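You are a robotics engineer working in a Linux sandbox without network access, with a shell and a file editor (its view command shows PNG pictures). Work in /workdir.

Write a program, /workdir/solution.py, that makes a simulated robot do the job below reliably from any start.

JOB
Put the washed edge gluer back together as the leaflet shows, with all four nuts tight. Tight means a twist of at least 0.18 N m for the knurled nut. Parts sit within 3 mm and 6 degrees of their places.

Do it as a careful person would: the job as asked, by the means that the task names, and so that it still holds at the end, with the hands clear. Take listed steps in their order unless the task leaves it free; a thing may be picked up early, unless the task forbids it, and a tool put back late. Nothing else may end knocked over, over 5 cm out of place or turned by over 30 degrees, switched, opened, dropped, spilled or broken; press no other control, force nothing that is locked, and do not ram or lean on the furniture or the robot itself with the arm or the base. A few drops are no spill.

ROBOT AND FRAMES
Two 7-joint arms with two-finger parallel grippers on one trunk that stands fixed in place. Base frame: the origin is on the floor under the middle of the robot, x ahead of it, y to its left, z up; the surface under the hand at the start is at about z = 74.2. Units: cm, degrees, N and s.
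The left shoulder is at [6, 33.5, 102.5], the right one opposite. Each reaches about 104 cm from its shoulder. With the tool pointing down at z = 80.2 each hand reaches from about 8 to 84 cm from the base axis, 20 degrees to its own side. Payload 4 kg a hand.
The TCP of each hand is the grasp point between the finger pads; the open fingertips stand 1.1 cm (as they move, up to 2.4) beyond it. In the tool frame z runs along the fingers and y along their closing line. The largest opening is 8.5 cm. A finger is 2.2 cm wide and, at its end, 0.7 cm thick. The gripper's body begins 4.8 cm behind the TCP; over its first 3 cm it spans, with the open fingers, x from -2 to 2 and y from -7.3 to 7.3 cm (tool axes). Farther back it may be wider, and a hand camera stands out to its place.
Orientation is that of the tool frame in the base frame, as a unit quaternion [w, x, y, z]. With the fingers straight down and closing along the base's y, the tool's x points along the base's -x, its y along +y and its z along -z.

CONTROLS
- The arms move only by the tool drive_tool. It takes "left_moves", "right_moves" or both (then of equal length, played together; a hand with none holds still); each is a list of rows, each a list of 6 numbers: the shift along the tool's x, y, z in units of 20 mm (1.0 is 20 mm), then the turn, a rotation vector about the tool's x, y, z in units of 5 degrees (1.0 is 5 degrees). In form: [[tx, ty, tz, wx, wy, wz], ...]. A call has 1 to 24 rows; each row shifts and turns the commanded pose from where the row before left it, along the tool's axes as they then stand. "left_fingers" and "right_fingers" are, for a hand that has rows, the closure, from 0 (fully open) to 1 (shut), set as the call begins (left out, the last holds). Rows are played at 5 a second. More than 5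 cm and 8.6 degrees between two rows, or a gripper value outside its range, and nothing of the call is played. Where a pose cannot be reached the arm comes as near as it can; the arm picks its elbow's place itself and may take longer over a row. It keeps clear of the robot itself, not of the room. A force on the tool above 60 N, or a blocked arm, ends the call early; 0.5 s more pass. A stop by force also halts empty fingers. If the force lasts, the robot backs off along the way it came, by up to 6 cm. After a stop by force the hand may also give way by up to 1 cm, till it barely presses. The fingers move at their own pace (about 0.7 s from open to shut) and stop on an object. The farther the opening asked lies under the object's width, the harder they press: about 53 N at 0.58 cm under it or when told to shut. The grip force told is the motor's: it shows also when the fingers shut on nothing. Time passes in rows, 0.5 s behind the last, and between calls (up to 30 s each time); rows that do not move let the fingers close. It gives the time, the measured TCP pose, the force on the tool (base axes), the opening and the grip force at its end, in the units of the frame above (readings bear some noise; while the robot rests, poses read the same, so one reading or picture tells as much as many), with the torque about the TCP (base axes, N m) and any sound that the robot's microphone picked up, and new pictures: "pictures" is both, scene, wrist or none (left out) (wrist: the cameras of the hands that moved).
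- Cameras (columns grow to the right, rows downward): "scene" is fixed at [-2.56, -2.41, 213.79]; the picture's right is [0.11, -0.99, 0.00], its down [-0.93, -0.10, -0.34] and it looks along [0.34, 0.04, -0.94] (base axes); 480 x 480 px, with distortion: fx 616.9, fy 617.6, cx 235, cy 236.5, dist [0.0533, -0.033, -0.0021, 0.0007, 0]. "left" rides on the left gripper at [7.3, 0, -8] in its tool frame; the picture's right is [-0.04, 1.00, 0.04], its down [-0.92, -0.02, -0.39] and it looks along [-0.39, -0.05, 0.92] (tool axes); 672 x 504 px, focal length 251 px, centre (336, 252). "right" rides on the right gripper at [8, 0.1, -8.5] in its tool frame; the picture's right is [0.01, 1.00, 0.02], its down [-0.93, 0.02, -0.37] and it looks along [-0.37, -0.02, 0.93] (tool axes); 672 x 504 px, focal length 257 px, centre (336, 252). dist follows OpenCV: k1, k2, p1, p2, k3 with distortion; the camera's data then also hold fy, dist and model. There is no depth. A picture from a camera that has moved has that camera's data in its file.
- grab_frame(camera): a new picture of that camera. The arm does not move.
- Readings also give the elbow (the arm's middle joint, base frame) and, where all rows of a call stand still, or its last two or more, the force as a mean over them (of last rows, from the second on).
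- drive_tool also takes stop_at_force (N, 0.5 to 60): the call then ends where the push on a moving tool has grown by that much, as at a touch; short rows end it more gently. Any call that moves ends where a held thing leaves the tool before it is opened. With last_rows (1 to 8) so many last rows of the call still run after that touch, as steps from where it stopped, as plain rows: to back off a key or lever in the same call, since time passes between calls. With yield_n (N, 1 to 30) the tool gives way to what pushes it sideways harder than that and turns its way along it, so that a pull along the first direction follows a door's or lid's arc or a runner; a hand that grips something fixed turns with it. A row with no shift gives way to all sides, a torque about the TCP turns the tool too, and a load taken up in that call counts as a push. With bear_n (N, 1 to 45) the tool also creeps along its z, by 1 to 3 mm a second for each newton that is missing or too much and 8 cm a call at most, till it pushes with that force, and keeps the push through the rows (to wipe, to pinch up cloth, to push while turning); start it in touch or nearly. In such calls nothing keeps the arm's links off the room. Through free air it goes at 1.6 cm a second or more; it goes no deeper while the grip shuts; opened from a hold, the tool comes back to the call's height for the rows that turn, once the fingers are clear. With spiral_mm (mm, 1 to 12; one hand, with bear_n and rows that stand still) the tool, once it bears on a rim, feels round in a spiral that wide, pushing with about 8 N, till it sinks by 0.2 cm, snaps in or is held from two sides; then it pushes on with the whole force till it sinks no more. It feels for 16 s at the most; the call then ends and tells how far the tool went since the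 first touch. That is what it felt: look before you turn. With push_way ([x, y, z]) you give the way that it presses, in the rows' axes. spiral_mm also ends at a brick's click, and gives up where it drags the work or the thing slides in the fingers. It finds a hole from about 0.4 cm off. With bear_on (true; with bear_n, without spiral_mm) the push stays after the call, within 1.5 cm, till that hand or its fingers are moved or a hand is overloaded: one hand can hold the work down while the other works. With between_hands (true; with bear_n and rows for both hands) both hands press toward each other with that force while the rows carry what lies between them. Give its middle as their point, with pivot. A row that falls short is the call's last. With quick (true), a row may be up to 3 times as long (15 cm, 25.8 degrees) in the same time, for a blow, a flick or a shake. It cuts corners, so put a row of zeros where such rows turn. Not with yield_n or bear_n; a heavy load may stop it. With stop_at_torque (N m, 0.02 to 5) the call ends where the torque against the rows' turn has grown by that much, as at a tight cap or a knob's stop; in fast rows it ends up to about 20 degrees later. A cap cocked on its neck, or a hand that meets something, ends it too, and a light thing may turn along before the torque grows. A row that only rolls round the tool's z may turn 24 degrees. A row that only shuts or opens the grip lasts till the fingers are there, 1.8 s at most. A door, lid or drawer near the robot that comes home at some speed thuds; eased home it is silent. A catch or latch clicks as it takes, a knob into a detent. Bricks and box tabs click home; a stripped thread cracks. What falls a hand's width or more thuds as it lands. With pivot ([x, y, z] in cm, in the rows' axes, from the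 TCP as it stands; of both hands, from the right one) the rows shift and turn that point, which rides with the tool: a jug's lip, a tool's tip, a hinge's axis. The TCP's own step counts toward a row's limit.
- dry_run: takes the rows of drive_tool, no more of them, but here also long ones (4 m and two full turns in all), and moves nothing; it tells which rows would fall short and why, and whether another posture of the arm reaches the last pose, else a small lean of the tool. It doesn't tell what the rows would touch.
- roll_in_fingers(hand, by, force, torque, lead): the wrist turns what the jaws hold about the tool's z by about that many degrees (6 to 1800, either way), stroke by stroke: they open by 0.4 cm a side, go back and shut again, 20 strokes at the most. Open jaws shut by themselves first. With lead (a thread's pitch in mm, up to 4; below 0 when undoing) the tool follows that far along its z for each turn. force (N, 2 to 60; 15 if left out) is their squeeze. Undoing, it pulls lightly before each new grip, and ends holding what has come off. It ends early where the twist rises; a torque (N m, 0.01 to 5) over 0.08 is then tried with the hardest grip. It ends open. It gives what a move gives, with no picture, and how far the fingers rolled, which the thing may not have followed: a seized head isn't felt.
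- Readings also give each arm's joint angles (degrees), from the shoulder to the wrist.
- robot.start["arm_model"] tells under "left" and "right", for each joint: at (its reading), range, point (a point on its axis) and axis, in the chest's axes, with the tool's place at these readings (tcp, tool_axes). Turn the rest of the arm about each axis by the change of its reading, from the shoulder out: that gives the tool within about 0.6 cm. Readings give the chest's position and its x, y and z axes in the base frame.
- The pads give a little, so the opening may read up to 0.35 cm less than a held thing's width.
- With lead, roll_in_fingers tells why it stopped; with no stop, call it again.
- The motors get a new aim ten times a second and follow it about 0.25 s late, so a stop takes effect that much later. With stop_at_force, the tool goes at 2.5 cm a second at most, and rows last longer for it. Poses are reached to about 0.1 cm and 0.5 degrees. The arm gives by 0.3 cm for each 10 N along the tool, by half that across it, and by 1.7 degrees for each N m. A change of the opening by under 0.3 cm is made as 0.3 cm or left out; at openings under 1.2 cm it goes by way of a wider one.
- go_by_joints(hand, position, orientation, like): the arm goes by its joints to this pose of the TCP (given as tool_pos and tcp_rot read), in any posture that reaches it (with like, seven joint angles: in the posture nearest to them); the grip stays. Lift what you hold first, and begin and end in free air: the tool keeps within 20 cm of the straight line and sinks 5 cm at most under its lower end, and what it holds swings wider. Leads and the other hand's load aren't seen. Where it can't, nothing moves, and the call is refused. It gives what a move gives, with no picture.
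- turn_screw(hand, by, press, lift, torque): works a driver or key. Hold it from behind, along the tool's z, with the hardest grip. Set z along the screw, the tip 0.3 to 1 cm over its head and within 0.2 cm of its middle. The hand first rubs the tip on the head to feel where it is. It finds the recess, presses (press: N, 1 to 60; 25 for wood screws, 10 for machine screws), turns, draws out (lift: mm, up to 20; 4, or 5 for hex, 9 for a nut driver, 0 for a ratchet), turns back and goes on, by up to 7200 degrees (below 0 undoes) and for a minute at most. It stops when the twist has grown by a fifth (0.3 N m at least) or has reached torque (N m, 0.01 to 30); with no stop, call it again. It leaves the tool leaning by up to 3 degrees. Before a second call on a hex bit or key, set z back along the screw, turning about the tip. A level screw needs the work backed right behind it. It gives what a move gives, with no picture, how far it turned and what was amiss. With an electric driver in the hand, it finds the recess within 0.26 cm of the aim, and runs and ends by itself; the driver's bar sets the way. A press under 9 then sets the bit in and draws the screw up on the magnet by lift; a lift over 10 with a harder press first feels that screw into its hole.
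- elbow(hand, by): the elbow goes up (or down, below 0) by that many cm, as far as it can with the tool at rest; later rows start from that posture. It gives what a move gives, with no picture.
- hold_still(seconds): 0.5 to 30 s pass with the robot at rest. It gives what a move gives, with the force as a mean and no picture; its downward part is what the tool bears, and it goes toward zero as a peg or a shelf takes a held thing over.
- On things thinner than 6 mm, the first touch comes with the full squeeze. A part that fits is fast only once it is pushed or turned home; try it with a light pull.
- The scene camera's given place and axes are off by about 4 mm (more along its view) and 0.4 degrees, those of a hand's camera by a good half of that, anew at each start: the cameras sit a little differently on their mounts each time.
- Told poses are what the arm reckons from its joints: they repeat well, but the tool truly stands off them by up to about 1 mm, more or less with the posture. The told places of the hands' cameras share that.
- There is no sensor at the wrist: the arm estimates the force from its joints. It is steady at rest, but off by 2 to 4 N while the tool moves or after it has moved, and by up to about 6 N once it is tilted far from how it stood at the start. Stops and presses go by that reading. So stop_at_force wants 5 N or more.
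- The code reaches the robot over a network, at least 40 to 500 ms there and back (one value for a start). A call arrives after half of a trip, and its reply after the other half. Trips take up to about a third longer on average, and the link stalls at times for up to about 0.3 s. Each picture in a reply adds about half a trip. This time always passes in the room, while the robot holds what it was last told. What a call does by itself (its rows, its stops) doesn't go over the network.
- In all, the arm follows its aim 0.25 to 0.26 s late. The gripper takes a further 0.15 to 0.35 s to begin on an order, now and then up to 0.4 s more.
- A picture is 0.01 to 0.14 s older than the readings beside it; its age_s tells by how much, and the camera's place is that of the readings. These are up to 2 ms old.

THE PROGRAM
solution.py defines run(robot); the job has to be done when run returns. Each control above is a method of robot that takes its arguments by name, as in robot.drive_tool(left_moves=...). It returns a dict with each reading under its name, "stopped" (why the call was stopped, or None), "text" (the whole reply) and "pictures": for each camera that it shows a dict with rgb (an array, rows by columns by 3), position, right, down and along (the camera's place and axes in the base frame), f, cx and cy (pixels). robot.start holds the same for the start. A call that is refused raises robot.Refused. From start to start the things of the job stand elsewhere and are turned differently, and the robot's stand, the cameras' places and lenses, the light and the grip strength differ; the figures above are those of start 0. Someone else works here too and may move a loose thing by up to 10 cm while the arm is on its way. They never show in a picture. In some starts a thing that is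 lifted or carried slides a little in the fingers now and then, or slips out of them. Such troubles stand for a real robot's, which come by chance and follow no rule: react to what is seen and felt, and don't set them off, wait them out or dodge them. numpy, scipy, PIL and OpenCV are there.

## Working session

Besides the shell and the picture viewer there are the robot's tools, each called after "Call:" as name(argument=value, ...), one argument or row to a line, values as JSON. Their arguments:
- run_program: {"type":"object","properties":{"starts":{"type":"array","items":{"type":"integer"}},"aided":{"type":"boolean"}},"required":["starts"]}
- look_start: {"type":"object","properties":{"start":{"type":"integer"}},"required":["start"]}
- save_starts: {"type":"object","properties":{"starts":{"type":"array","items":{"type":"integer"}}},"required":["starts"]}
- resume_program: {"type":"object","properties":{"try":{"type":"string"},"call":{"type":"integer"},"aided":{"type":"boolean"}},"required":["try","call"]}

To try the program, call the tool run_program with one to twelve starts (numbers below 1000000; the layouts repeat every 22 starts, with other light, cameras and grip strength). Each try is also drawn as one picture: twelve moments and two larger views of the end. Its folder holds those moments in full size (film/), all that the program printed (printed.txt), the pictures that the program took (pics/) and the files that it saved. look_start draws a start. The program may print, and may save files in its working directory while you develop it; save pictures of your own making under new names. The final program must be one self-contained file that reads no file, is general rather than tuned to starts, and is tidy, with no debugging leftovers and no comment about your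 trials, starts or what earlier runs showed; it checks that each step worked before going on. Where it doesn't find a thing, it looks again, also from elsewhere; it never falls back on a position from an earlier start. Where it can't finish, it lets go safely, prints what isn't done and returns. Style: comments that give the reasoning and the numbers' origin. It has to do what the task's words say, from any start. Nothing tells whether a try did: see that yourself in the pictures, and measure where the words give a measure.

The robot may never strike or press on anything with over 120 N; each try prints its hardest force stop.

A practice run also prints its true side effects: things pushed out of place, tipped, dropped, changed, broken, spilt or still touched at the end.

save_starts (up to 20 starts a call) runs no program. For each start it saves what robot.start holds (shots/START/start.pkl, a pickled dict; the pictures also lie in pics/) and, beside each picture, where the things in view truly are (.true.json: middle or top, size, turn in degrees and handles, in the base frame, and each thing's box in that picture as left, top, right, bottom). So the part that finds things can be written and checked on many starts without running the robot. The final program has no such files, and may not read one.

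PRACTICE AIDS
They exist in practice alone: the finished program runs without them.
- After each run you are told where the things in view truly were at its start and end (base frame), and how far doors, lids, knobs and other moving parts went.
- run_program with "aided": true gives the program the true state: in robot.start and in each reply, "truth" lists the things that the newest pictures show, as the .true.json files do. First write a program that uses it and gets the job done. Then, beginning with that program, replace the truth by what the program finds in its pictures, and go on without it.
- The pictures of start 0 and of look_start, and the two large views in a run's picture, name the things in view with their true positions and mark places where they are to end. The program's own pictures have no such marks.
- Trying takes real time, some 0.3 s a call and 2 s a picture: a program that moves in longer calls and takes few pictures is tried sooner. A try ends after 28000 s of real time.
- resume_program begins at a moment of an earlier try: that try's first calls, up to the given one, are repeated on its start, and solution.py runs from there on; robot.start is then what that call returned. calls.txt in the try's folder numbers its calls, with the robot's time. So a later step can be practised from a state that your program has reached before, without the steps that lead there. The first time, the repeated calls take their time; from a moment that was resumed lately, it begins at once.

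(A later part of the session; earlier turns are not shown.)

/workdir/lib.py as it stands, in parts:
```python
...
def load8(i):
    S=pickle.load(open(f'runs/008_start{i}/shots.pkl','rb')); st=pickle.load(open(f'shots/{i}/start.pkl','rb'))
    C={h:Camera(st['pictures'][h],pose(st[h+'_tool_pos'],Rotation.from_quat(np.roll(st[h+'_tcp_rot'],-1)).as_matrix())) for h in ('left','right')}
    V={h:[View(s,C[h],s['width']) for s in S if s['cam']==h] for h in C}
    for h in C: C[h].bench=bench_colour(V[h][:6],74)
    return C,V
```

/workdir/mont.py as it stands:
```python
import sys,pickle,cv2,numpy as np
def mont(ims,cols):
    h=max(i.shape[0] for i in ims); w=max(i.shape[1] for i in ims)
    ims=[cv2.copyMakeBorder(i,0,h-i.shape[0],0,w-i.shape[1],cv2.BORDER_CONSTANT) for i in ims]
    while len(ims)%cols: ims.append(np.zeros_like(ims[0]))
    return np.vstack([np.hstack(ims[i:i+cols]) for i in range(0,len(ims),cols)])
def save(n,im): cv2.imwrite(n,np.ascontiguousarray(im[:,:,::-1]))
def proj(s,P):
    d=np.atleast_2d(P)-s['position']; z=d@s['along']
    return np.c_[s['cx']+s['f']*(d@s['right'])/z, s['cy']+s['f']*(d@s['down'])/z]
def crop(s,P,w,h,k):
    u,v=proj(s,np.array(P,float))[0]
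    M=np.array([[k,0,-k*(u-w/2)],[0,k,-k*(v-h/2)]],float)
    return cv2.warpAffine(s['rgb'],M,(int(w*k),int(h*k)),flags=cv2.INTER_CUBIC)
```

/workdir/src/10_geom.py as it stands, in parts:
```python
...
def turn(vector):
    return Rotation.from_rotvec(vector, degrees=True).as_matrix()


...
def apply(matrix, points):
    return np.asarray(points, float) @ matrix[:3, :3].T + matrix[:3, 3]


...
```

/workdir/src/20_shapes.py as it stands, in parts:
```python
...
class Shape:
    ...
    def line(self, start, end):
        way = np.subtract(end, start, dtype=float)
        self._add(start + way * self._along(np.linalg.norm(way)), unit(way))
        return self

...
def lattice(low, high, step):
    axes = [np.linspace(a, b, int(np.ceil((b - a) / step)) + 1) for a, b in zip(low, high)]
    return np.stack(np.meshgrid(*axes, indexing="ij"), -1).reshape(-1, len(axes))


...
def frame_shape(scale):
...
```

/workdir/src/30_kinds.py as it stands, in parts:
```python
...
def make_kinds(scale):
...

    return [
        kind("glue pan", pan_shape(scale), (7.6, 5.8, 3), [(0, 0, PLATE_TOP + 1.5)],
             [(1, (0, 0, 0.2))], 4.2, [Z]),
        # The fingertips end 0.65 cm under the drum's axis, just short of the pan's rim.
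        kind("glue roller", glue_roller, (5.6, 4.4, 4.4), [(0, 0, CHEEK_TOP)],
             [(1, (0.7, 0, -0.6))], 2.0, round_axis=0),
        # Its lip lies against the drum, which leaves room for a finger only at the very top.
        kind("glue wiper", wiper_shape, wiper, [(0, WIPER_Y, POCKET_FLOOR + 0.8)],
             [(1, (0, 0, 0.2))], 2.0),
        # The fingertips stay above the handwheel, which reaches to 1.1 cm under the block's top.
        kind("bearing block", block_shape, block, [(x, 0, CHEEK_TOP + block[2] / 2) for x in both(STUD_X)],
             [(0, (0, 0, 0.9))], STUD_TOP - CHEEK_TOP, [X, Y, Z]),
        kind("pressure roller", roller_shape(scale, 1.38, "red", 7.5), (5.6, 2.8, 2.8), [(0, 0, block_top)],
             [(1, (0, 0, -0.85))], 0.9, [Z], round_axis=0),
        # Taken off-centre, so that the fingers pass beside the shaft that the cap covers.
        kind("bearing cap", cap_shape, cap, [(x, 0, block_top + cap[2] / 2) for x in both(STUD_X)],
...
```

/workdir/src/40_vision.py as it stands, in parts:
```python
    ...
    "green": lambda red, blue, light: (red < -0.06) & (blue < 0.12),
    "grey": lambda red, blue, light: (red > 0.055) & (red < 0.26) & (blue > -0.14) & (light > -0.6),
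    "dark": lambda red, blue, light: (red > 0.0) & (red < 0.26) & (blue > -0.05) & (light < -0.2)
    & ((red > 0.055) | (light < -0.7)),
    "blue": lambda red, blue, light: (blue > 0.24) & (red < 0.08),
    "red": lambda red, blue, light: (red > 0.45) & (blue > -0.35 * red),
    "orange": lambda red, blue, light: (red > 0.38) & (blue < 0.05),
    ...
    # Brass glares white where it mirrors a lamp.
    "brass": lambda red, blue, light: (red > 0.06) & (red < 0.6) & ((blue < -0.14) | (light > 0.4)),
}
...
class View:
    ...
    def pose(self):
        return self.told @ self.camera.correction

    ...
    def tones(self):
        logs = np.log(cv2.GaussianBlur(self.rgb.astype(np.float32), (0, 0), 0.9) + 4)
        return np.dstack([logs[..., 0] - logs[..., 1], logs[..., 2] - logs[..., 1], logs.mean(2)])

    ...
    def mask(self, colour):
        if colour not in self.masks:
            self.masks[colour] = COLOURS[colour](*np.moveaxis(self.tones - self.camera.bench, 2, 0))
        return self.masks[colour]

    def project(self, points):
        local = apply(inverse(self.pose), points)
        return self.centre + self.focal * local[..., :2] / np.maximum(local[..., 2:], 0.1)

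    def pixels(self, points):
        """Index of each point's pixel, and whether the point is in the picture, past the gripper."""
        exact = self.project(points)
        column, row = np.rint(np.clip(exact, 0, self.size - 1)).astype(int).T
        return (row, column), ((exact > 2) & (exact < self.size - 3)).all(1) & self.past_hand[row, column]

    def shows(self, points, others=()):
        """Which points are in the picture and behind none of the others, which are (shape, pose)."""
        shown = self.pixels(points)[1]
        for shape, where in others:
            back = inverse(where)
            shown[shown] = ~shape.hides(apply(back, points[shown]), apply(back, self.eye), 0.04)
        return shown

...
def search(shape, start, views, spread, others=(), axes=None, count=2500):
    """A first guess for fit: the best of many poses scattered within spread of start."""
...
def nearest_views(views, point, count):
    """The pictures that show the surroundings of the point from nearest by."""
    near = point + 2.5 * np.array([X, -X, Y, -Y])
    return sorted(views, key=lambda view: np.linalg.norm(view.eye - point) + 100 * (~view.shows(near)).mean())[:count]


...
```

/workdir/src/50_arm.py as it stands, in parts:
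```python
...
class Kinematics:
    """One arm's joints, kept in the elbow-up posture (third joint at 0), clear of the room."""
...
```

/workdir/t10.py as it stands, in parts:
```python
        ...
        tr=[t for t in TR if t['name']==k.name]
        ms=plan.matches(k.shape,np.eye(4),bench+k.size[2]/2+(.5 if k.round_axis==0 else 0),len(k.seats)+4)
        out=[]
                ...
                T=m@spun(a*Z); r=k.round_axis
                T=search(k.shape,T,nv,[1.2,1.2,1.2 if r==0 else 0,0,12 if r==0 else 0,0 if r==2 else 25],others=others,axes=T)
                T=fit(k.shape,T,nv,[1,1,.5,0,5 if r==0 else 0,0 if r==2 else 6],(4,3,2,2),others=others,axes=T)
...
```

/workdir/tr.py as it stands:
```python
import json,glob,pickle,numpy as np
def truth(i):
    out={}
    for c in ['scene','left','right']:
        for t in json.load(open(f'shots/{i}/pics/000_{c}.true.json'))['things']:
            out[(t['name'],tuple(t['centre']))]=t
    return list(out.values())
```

```bash
cd /workdir && cat > t11.py <<'E'
from lib import *
cal=pickle.load(open('cal.pkl','rb'))
ims=[]
for i,name,col in [(0,'glue pan','grey'),(2,'glue pan','grey'),(1,'glue roller','grey'),(2,'glue roller','dark'),(2,'pressure roller','red'),(3,'pressure roller','red'),(10,'pressure roller','red'),(5,'knurled nut','brass')]:
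    S=pickle.load(open(f'runs/008_start{i}/shots.pkl','rb'))
    t=[t for s in S for t in s['truth'] if t['name']==name][-1]
    C,V=load8(i); views=V['left']+V['right']
    for h in C: C[h].correction=cal[i,h][2]
    print(i,[C[h].bench.round(2) for h in C],t)
    if i==5:
        D=pickle.load(open('det_5.pkl','rb'))[name]
        t=[t for t in truth(5) if t['name']==name and min(np.linalg.norm(T[:2,3]-t['centre'][:2]) for l,T,d in D)>1][0]
    for v in nearest_views(views,np.array(t['centre']),2):
        u=v.project(np.array(t['centre'],float)); k=1
        for im in (v.rgb,np.dstack([v.mask(col),v.mask('bench')*.5,v.mask(col)]).astype(np.float32)*255):
            ims.append(cv2.warpAffine(im.astype(np.uint8),np.array([[k,0,-k*u[0]+90],[0,k,-k*u[1]+90]]),(180,180),flags=cv2.INTER_CUBIC))
save('v/c.png',mont(ims,8))
E
python t11.py
```

```text
0 [array([-0.11, -0.13,  4.73], dtype=float32), array([-0.13, -0.19,  4.71], dtype=float32)] {'name': 'glue pan', 'centre': [28.1, 6.7, 75.7], 'size': [7.3, 5.6, 2.9], 'yaw': 82.0, 'tilt': 0, 'foot_top_z': [74.2, 77.1]}
2 [array([-0.19, -0.11,  4.59], dtype=float32), array([-0.1 , -0.17,  4.64], dtype=float32)] {'name': 'glue pan', 'centre': [34.6, 13.2, 75.8], 'size': [7.4, 5.6, 2.9], 'yaw': 67.0, 'tilt': 0, 'foot_top_z': [74.3, 77.2]}
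1 [array([-0.07, -0.27,  4.96], dtype=float32), array([-0.13, -0.18,  4.95], dtype=float32)] {'name': 'glue roller', 'centre': [33.3, 0.1, 76.6], 'size': [15.8, 5.0, 5.0], 'yaw': 91.0, 'tilt': 0, 'foot_top_z': [74.1, 79.1]}
2 [array([-0.19, -0.11,  4.59], dtype=float32), array([-0.1 , -0.17,  4.64], dtype=float32)] {'name': 'glue roller', 'centre': [46.2, 24.9, 77.5], 'size': [16.0, 5.0, 5.0], 'yaw': -97.0, 'tilt': 6, 'foot_top_z': [74.8, 80.3]}
2 [array([-0.19, -0.11,  4.59], dtype=float32), array([-0.1 , -0.17,  4.64], dtype=float32)] {'name': 'pressure roller', 'centre': [28.7, 33.3, 75.7], 'size': [14.5, 2.7, 2.7], 'yaw': 153.0, 'tilt': 0, 'foot_top_z': [74.3, 77.0]}
3 [array([-0.16, -0.03,  4.71], dtype=float32), array([-0.01, -0.08,  4.55], dtype=float32)] {'name': 'pressure roller', 'centre': [68.0, 18.8, 76.2], 'size': [14.1, 2.6, 2.6], 'yaw': 136.0, 'tilt': 9, 'foot_top_z': [73.9, 78.6]}
10 [array([-0.05, -0.12,  4.82], dtype=float32), array([-0.09, -0.06,  4.71], dtype=float32)] {'name': 'pressure roller', 'centre': [39.8, 16.9, 75.3], 'size': [14.2, 2.7, 2.7], 'yaw': -99.0, 'tilt': 0, 'foot_top_z': [73.9, 76.6]}
5 [array([-0.08, -0.04,  5.02], dtype=float32), array([-0.11, -0.1 ,  5.16], dtype=float32)] {'name': 'knurled nut', 'centre': [42.5, -18.9, 74.8], 'size': [2.4, 2.4, 1.1], 'yaw': -100.0, 'tilt': 0, 'foot_top_z': [74.2, 75.4]}
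```

View /workdir/v/c.png

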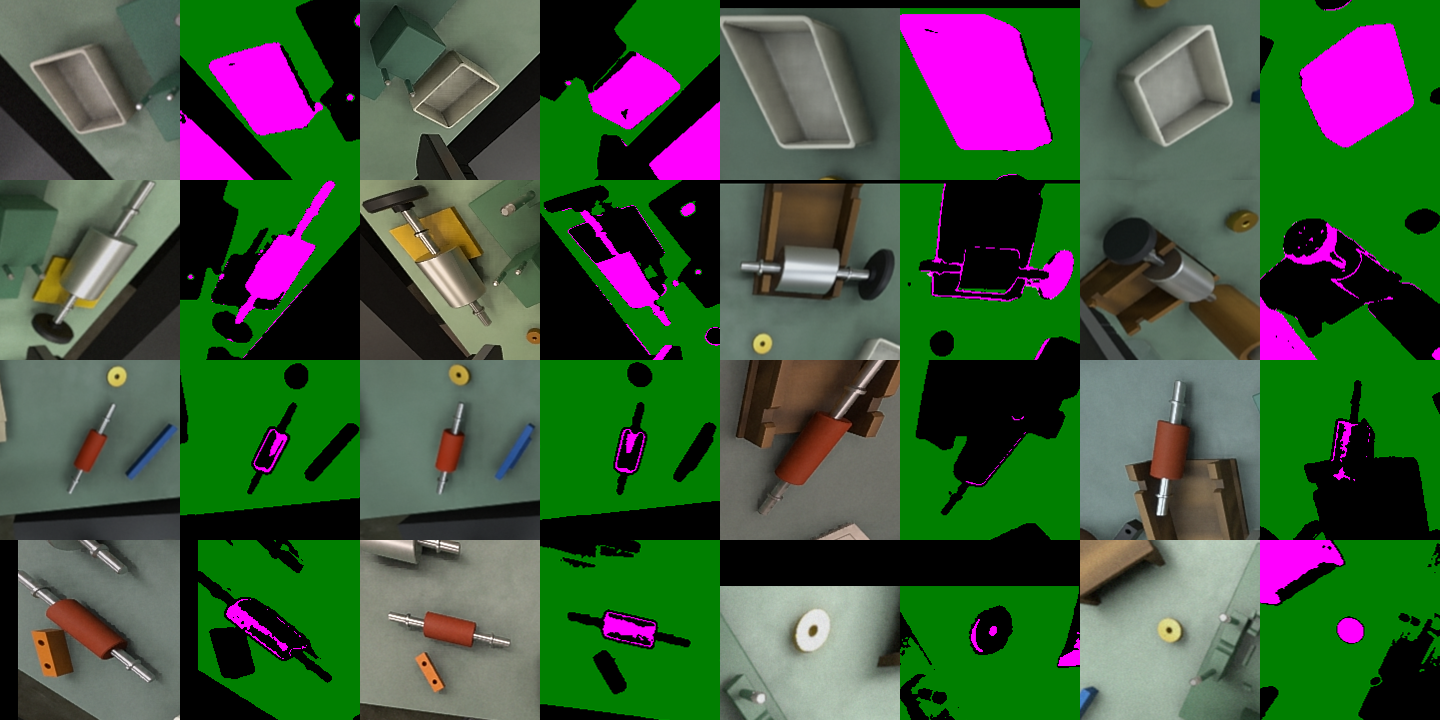

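```bash
cd /workdir && cat > t12.py <<'E'
from lib import *
import matplotlib; matplotlib.use('Agg'); import matplotlib.pyplot as plt
cal=pickle.load(open('cal.pkl','rb'))
data={}; fits={}
for i in range(11):
    C,V=load8(i)
    for h in C: C[h].correction=cal[i,h][2]
    F,s,_=cal[i,'left']; s=(s+cal[i,'right'][1])/2; views=V['left']+V['right']; others=[(frame_shape(s),F)]
    S=pickle.load(open(f'runs/008_start{i}/shots.pkl','rb')); TR={}
    for x in S:
        for t in x['truth']: TR[(t['name'],tuple(t['centre']) if 'roller' not in t['name'] else 0)]=t
    for k in make_kinds(s):
        for t in TR.values():
            if t['name']!=k.name: continue
            T=pose(t['centre'],turn(t['yaw']*Z)); r=k.round_axis
            if k.name=='glue roller': T=T@pose((-.7,0,0))
            if k.name=='glue wiper': T=T@pose((0,.3,0))
            nv=nearest_views(views,T[:3,3],5)
            if r==0: T=search(k.shape,T,nv,[.3,.3,.5,0,12,2],others,T)
            T=fit(k.shape,T,nv,[1,1,.5,0,5 if r==0 else 0,0 if r==2 else 6],(4,3,2,2),others=others,axes=T)
            fits.setdefault(k.name,[]).append((i,T))
            for v in nv:
                for col,(lo,hi) in k.shape.paints:
                    P=apply(T,lattice(lo+.3,hi-.3,.8)); ok=v.shows(P,others)
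                    data.setdefault((k.name,col),[]).append((v.tones[v.pixels(P)[0]]-v.camera.bench)[ok])
pickle.dump((data,fits),open('tones.pkl','wb'))
fig,ax=plt.subplots(3,4,figsize=(15,10))
for a,(k,d) in zip(ax.flat,data.items()):
    d=np.vstack(d); d=d[np.random.permutation(len(d))[:4000]]; a.scatter(d[:,0],d[:,1],c=d[:,2],s=3,vmin=-2,vmax=1,cmap='jet'); a.set_title(str(k)); a.grid()
    print(k,np.percentile(d,[2,10,50,90,98],axis=0).T.round(2).tolist())
plt.tight_layout(); plt.savefig('v/c.png',dpi=85)
E
python t12.py 2>&1 | sed 's/\([0-9]\.[0-9][0-9]\)[0-9]*/\1/g'
```

```text
Traceback (most recent call last):
  File "/workdir/t12.py", line 2, in <module>
    import matplotlib; matplotlib.use('Agg'); import matplotlib.pyplot as plt
    ^^^^^^^^^^^^^^^^^
ModuleNotFoundError: No module named 'matplotlib'
```

View /workdir/v/c.png

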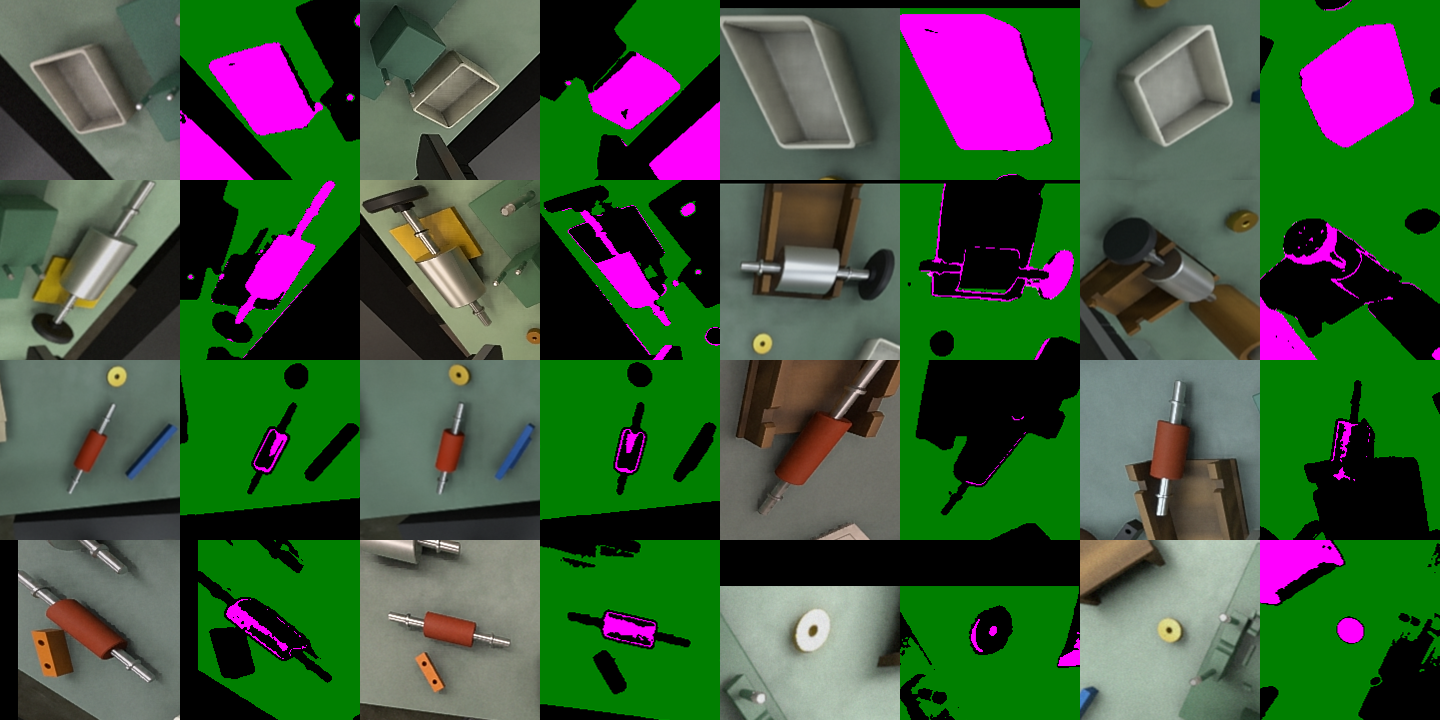

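```bash
cd /workdir && python - <<'E'
s=open('t12.py').read()
s=s.replace("import matplotlib; matplotlib.use('Agg'); import matplotlib.pyplot as plt\n","")
s=s[:s.index('fig,ax')]+'''
ims=[]
for k,d in data.items():
    d=np.vstack(d).astype(float); d=d[np.random.permutation(len(d))[:4000]]
    im=np.full((330,300,3),255,np.uint8); px=lambda r,b:(int(75+r*130),int(120-b*130))
    for g in np.arange(-1.5,2,.25): cv2.line(im,px(g,-2),px(g,2),(0,0,0) if g==0 else (210,)*3); cv2.line(im,px(-2,g),px(2,g),(0,0,0) if g==0 else (210,)*3)
    col=cv2.applyColorMap(((d[:,2]+2)/3*255).clip(0,255).astype(np.uint8),cv2.COLORMAP_JET)[:,0,::-1]
    for x,c in zip(d,col): cv2.circle(im,px(x[0],x[1]),1,c.tolist(),-1)
    cv2.putText(im,str(k),(5,15),0,.45,(0,0,0)); ims.append(im)
    print(k,np.percentile(d,[2,10,50,90,98],axis=0).T.round(2).tolist(),COLOURS[k[1]](*d.T).mean().round(2))
save('v/c.png',mont(ims,4))
'''
open('t12.py','w').write(s)
E
python t12.py
```

```text
('glue pan', 'grey') [[0.09, 0.12, 0.14, 0.17, 0.18], [-0.07, -0.02, 0.03, 0.09, 0.1], [-0.48, -0.2, 0.13, 0.43, 0.59]] 0.99
('glue roller', 'grey') [[0.01, 0.06, 0.12, 0.17, 0.28], [-0.09, -0.02, 0.06, 0.14, 0.18], [-0.81, -0.4, 0.14, 0.63, 0.77]] 0.87
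('glue roller', 'dark') [[-0.0, 0.04, 0.1, 0.15, 0.2], [-0.24, -0.04, 0.06, 0.14, 0.17], [-1.94, -1.74, -1.25, -0.68, -0.36]] 0.88
('glue wiper', 'blue') [[-0.55, -0.46, -0.28, -0.12, -0.06], [0.41, 0.46, 0.56, 0.66, 0.71], [-1.24, -0.97, -0.28, 0.04, 0.18]] 1.0
('bearing block', 'bronze') [[0.2, 0.29, 0.43, 0.56, 0.68], [-1.14, -0.88, -0.57, -0.34, -0.22], [-1.39, -1.13, -0.65, 0.05, 0.26]] 0.98
('pressure roller', 'red') [[0.64, 0.86, 1.04, 1.2, 1.28], [-0.69, -0.48, -0.16, 0.22, 0.32], [-1.4, -1.02, -0.54, -0.27, -0.19]] 0.75
('bearing cap', 'dark') [[-0.0, 0.05, 0.11, 0.14, 0.17], [-0.02, 0.04, 0.1, 0.14, 0.16], [-1.78, -1.44, -0.85, -0.43, -0.25]] 0.96
('knurled nut', 'brass') [[0.1, 0.15, 0.31, 0.42, 0.5], [-1.17, -0.99, -0.67, -0.37, -0.06], [-1.26, -0.85, -0.28, 0.31, 0.57]] 0.99
('delivery table', 'yellow') [[0.16, 0.23, 0.31, 0.41, 0.46], [-1.83, -1.55, -0.97, -0.59, -0.02], [-0.79, -0.4, -0.13, 0.17, 0.31]] 0.97
('feed table', 'grey') [[0.08, 0.1, 0.12, 0.15, 0.17], [0.01, 0.03, 0.11, 0.15, 0.17], [-0.32, -0.13, 0.34, 0.65, 0.8]] 0.99
('side guide', 'orange') [[0.48, 0.58, 0.71, 0.87, 1.02], [-1.42, -1.01, -0.58, -0.23, -0.13], [-1.24, -1.04, -0.31, 0.03, 0.21]] 1.0
```

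View /workdir/v/c.png

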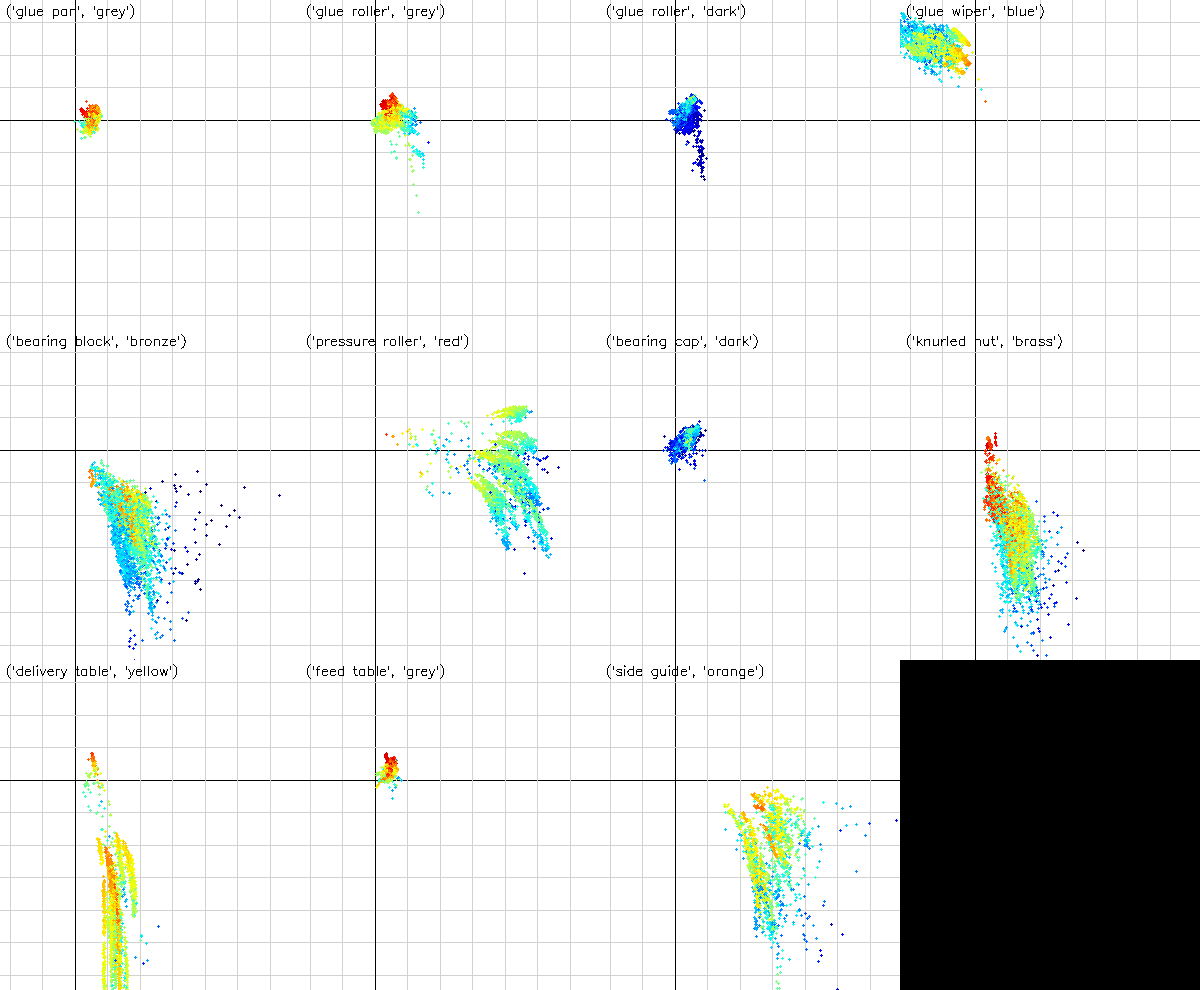

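```bash
cd /workdir && python - <<'E'
p='src/40_vision.py'; s=open(p).read()
a=s.index('    "dark": lambda'); b=s.index('    "blue": lambda')
s=s[:a]+'''    "dark": lambda red, blue, light: (red < 0.26) & np.where(light < -0.8, (red > -0.03) & (blue > -0.2),
                                                             (red > 0.055) & (blue > -0.05) & (light < -0.15)),
'''+s[b:]
s=s.replace('(red > 0.45) & (blue > -0.35 * red)','(red > 0.6) & (blue > -0.75 * red)')
s=s.replace('(red > 0.06) & (red < 0.6) & ((blue < -0.14) | (light > 0.4))','(red > 0.05) & (red < 0.6) & ((blue < -0.14) | (light > 0.25))')
s=s.replace('(red > 0.055) & (red < 0.26) & (blue > -0.14) & (light > -0.6)','(red > 0.05) & (red < 0.3) & (blue > -0.14) & (light > -0.6)')
open(p,'w').write(s)
s=open('t10.py').read()
s=s.replace("0 if r==2 else 25]","0 if r==2 else 25 if r==0 else 90]").replace("len(k.seats)+4","len(k.seats)+7")
open('t10.py','w').write(s)
E
(python t10.py pan,roller,nut 0 1 2 3 4 5 > o1.txt &  python t10.py pan,roller,cap 6 7 8 9 10 > o2.txt; wait); cat o1.txt o2.txt | sort -k2,3 -s; cat base.py | head -50; python - <<'E'
from lib import *
for i in (0,22,6,28,14,36,15,37):
    print(i,[(t['centre'],t['yaw']) for t in truth(i) if t['name'] in('gluer frame','glue pan')])
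st=pickle.load(open('shots/0/start.pkl','rb')); K=Kinematics(st['arm_model']['left'],pose(st['chest position'],np.transpose(st['chest axes']))); print(K.wrist,K.shoulder,K.limits.tolist())
E
```

```text
6   bearing cap      2 *0.96/0.96 *0.97/0.97 0.47 0.47 0.35 0.36 0.27 0.37 0.34
7   bearing cap      2 *0.95/0.95 0.47 0.53 0.53 0.47 0.46 0.48 0.43 0.47
8   bearing cap      2 *0.98/0.98 *0.96/0.96 0.56 0.56 0.50 0.52 0.51 0.47 0.40
9   bearing cap      2 *0.97/0.97 *0.91/0.91 0.55 0.53 0.54 0.53 0.53 0.53 0.55
10   bearing cap      2 *0.95/0.95 *0.95/0.95 0.44 0.45 0.38 0.58 0.19 0.31 0.06
0   glue pan         1 0.60 *0.94/0.83 *0.94/0.94 0.34 0.26 0.20 0.38 0.32
1   glue pan         1 0.64 *0.96/0.96 0.40 0.21 0.22 0.36 0.19 0.19
2   glue pan         1 0.52 *0.94/0.94 *0.94/0.89 0.39 0.33 0.31 0.25 0.40
3   glue pan         1 0.59 *0.98/0.98 0.53 0.35 0.63 0.47 0.19 0.28
4   glue pan         1 0.55 *0.93/0.93 0.58 0.61 0.32 0.09 0.28 0.30
5   glue pan         1 0.58 *0.89/0.85 0.43 0.32 0.42 0.44 0.51 0.27
6   glue pan         1 0.60 *0.96/0.96 0.75 0.00 0.60 0.61 0.65 0.65
7   glue pan         1 0.51 *0.96/0.96 0.46 0.23 0.32 0.36 0.40 0.40
8   glue pan         1 0.56 *0.98/0.98 0.26 0.62 0.65 0.23 0.49 0.20
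9   glue pan         1 0.56 *0.98/0.98 0.57 0.33 0.38 0.32 0.52 0.35
10   glue pan         1 0.50 *0.94/0.94 0.61 0.42 0.30 0.36 0.55 0.15
0   glue roller      1 *0.72/0.44 0.39 0.35 0.19 0.23 0.37 0.19 0.23
1   glue roller      1 *0.74/0.50 0.16 0.45 0.27 0.22 0.26 0.20 0.34
2   glue roller      1 *0.71/0.51 0.34 0.23 0.22 0.24 0.21 0.23 0.22
3   glue roller      1 *0.81/0.56 0.27 0.41 0.34 0.44 0.41 0.34 0.55
4   glue roller      1 *0.68/0.49 0.55 0.36 0.32 0.19 0.21 0.25 0.41
5   glue roller      1 *0.80/0.54 0.33 0.32 0.46 0.26 0.32 0.25 0.00
6   glue roller      1 *0.80/0.56 0.41 0.38 0.34 0.36 0.61 0.02 0.23
7   glue roller      1 *0.78/0.69 0.28 0.07 0.51 0.30 0.53 0.00 0.46
8   glue roller      1 *0.80/0.55 0.18 0.13 0.32 0.37 0.27 0.10 0.13
9   glue roller      1 *0.73/0.55 0.47 0.32 0.28 0.21 0.28 0.18 0.30
10   glue roller      1 *0.77/0.52 0.26 0.08 0.17 0.24 0.33 0.20 0.46
0   knurled nut      4 *0.88/0.88 *0.97/0.97 *0.92/0.92 *0.92/0.92 0.22 0.45 0.47 0.21 0.41 0.50 0.30
1   knurled nut      4 *0.95/0.95 *0.94/0.94 *0.92/0.92 *0.89/0.89 0.28 0.47 0.49 0.48 0.53 0.52 0.41
2   knurled nut      4 *0.92/0.92 *0.89/0.89 *0.94/0.94 *0.91/0.91 0.50 0.32 0.44 0.22 0.00 0.27 0.30
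3   knurled nut      4 *0.94/0.94 *0.91/0.91 *0.92/0.92 *0.90/0.90 0.28 0.52 0.52 0.00 0.48 0.50 0.50
4   knurled nut      4 *0.91/0.91 *0.94/0.94 *0.93/0.93 *0.84/0.84 0.54 0.44 0.32 0.42 0.44 0.42 0.63
5   knurled nut      4 *0.91/0.91 *0.94/0.94 *0.92/0.92 *0.91/0.91 0.53 0.52 0.16 0.40 0.40 0.39 0.34
0   pressure roller  1 *0.84/0.81 0.35
1   pressure roller  1 *0.88/0.86 0.21 0.39
2   pressure roller  1 *0.87/0.86
3   pressure roller  1 *0.86/0.86 0.38 0.51 0.63 0.52 0.62 0.64 0.32
4   pressure roller  1 *0.87/0.87 0.18 0.36 0.34 0.44
5   pressure roller  1 *0.85/0.80
6   pressure roller  1 *0.89/0.73 0.30 0.29
7   pressure roller  1 *0.86/0.86
8   pressure roller  1 *0.88/0.87
9   pressure roller  1 *0.86/0.86
10   pressure roller  1 *0.83/0.82 0.34 0.54
import numpy as np, pickle, time
from scipy.spatial.transform import Rotation as Rot

def qR(q): return Rot.from_quat([q[1],q[2],q[3],q[0]]).as_matrix()
def Rz(d): return Rot.from_euler('z',d,degrees=True).as_matrix()
def Rx(d): return Rot.from_euler('x',d,degrees=True).as_matrix()
def Ry(d): return Rot.from_euler('y',d,degrees=True).as_matrix()
DOWN=np.diag([-1.,1,-1])
class B:
    def __init__(s,robot):
        s.r=robot; s.last=robot.start; s.shots=[]
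        s.cmd={h:s.pose(h) for h in ('left','right')}
        s.ang={h:np.zeros(3) for h in ('left','right')}
    def pose(s,h): return np.array(s.last[h+'_tool_pos'],float),qR(s.last[h+'_tcp_rot'])
    def ori(s,a): return Rz(a[0])@DOWN@Ry(a[1])@Rx(a[2])
    def go(s,h,p,a=None,step=4.5,still=0,**kw):
        p0,R0=s.cmd[h]; a0=s.ang[h]; p=np.array(p,float)
        a=a0 if a is None else np.array(a,float)
        n=int(max(1,np.ceil(np.linalg.norm(p-p0)/step),np.ceil(np.abs(a-a0).sum()/7.5)))
        rows=[];pp,RR=p0,R0
        for i in range(1,n+1):
            p1=p0+(p-p0)*i/n; R1=s.ori(a0+(a-a0)*i/n)
            rows.append([float(x) for x in [*(RR.T@(p1-pp)/2),*(np.degrees(Rot.from_matrix(RR.T@R1).as_rotvec())/5)]])
            pp,RR=p1,R1
        rows+=[[0.]*6]*still
        for i in range(0,len(rows),24):
            s.last=s.r.drive_tool(**{h+'_moves':rows[i:i+24]},**kw)
            if s.last['stopped']: print('stopped',s.last['stopped']);break
        s.cmd[h]=(pp,RR) if not s.last['stopped'] else s.pose(h)
        p2,R2=s.pose(h); s.ang[h]=a
        print(h[0],np.round(p,2),a,'err',np.round(p2-p,2),np.round(np.degrees(Rot.from_matrix(R2@RR.T).as_rotvec()),1),s.last[h+'_wrist_force'],np.round(s.last[h+'_joint angles']).astype(int),s.last['time_s'])
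        return s.last
    def snap(s,c,tag=''):
        r=s.r.grab_frame(camera=c)
        d=dict(r['pictures'][c]); d['tag']=tag; d['cam']=c; d['truth']=r.get('truth')
        if c!='scene': d['tcp']=s.pose(c); d['width']=s.last[c+'_width']
        s.shots.append(d); return r
    def save(s): pickle.dump(s.shots,open('shots.pkl','wb'))
0 [([44.3, 2.7, 79.5], -94.0), ([28.1, 6.7, 75.7], 82.0)]
22 [([44.3, 2.7, 79.5], -94.0), ([28.1, 6.7, 75.7], 82.0)]
6 [([58.1, -8.7, 79.3], -110.0), ([38.7, 18.3, 75.4], -168.0)]
28 [([58.1, -8.7, 79.3], -110.0), ([38.7, 18.3, 75.4], -168.0)]
14 [([61.2, -4.9, 78.2], -85.0), ([57.0, 19.5, 74.6], 103.0)]
36 [([61.2, -4.9, 78.2], -85.0), ([57.0, 19.5, 74.6], 103.0)]
15 [([57.6, 8.4, 78.1], -92.0), ([35.2, 20.0, 74.4], -176.0)]
37 [([57.6, 8.5, 78.1], -92.0), ([35.2, 20.0, 74.4], -176.0)]
[ -0.0128586    0.00929443 -30.95003632] [  6.056708  33.548794 102.49    ] [[-175.0, 175.0], [-126.0, 126.0], [-175.0, 175.0], [2.0, 145.0], [-175.0, 175.0], [-117.0, 117.0], [-175.0, 175.0]]
```

```bash
cd /workdir && cat >> src/40_vision.py <<'E'


class Room:
    """The space over the bench in 1 cm cubes. A cube counts as empty once the bench was seen through it."""

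    def __init__(self, views, low, high):
        self.low, self.cells = np.asarray(low, float), np.rint(np.subtract(high, low)).astype(int) + 1
        self.centres = self.low + np.indices(self.cells).reshape(3, -1).T
        self.taken = np.ones(self.cells, bool)
        for view in views:
            self.carve(view)

    def carve(self, view):
        taken = self.taken.reshape(-1)
        index, shown = view.pixels(self.centres[taken])
        taken[taken] = ~(shown & ndimage.binary_erosion(view.mask("bench"), iterations=2)[index])

    def count(self, points):
        """How many of the points lie where something may stand."""
        index = np.rint(points - self.low).astype(int)
        index = index[(index[:, 2] < self.cells[2]) & (index[:, 0] >= 0)].clip(0, self.cells - 1)
        return self.taken[tuple(index.T)].sum()


E
cat > t13.py <<'E'
from lib import *
cal=pickle.load(open('cal.pkl','rb'))
ims=[]
for i in (0,2,5,7):
    C,V=load8(i); t0=time.time()
    for h in C: C[h].correction=cal[i,h][2]
    F,s,_=cal[i,'left']; b=F[2,3]
    R=Room(V['left']+V['right'],(16,-64,b+.5),(92,64,b+22.5)); print(time.time()-t0)
    H=(R.taken*np.arange(1,R.cells[2]+1)).max(2)[::-1,::-1]
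    im=cv2.applyColorMap((H*11).astype(np.uint8),cv2.COLORMAP_JET)[:,:,::-1]
    ims.append(cv2.resize(im,None,fx=4,fy=4,interpolation=0)); ims.append(cv2.imread(f'runs/008_start{i}/pics/000_scene.png')[60:400,:,::-1])
save('v/c.png',mont(ims,2))
E
python t13.py
```

```text
0.3928389549255371
0.373382568359375
0.39539599418640137
0.3996272087097168
```

View /workdir/v/c.png

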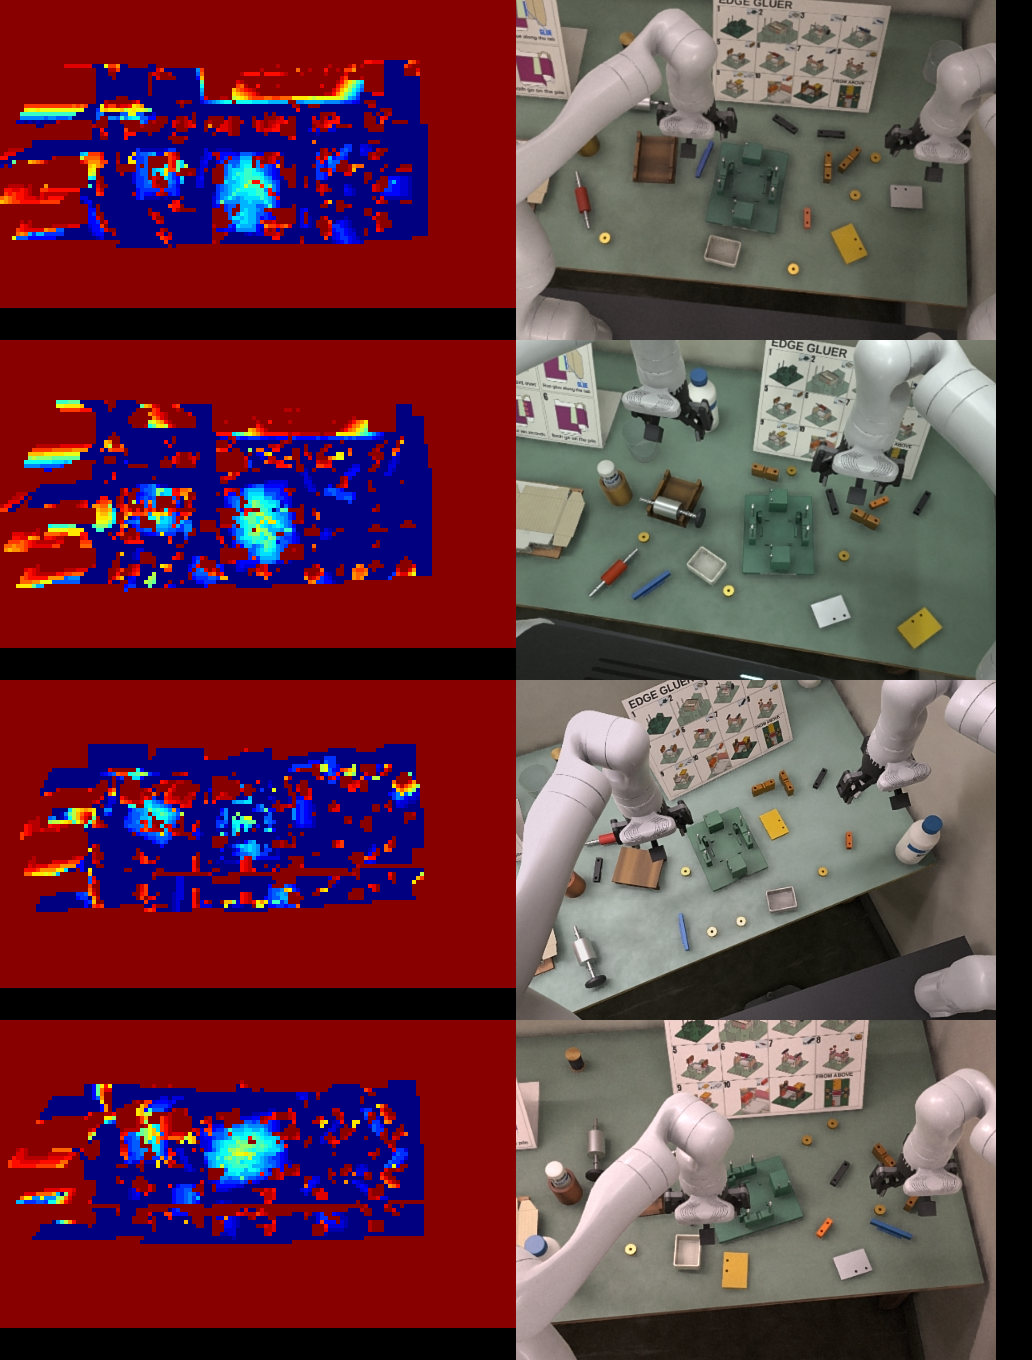

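```bash
cd /workdir && python - <<'E'
p='src/40_vision.py'; s=open(p).read()
s=s[:s.index('class Room:')]+'''class Relief:
    """How high things may stand on each square cm of the bench: up to where a picture sees the bench past them."""

    def __init__(self, views, low, high):
        self.low, cells = np.asarray(low, float), np.rint(np.subtract(high, low)).astype(int) + 1
        points = self.low + np.indices(cells).reshape(3, -1).T + 0.5 * Z
        taken = np.ones(len(points), bool)
        for view in views:
            index, shown = view.pixels(points[taken])
            taken[taken] = ~(shown & ndimage.binary_erosion(view.mask("bench"), iterations=2)[index])
        self.heights = taken.reshape(cells).cumprod(2).sum(2)
        # Tall things get a berth of 2 cm.
        self.heights = np.maximum(self.heights, ndimage.maximum_filter(self.heights * (self.heights > 11), 5))

    def height(self, points):
        index = np.rint(points[:, :2] - self.low[:2]).astype(int).clip(0, np.subtract(self.heights.shape, 1))
        return self.heights[tuple(index.T)]

    def covers(self, points):
        return points[:, 2] < self.low[2] + self.height(points)


'''
open(p,'w').write(s)
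s=open('t13.py').read()
s=s.replace("Room(V['left']+V['right'],(16,-64,b+.5),(92,64,b+22.5))","Relief(V['left']+V['right'],(16,-64,b),(92,64,b+22))").replace("(R.taken*np.arange(1,R.cells[2]+1)).max(2)","R.heights").replace("; ims.append(cv2.imread(f'runs/008_start{i}/pics/000_scene.png')[60:400,:,::-1])","")
open('t13.py','w').write(s)
E
python t13.py
```

```text
0.4250035285949707
0.39082813262939453
0.4006040096282959
0.39157891273498535
```

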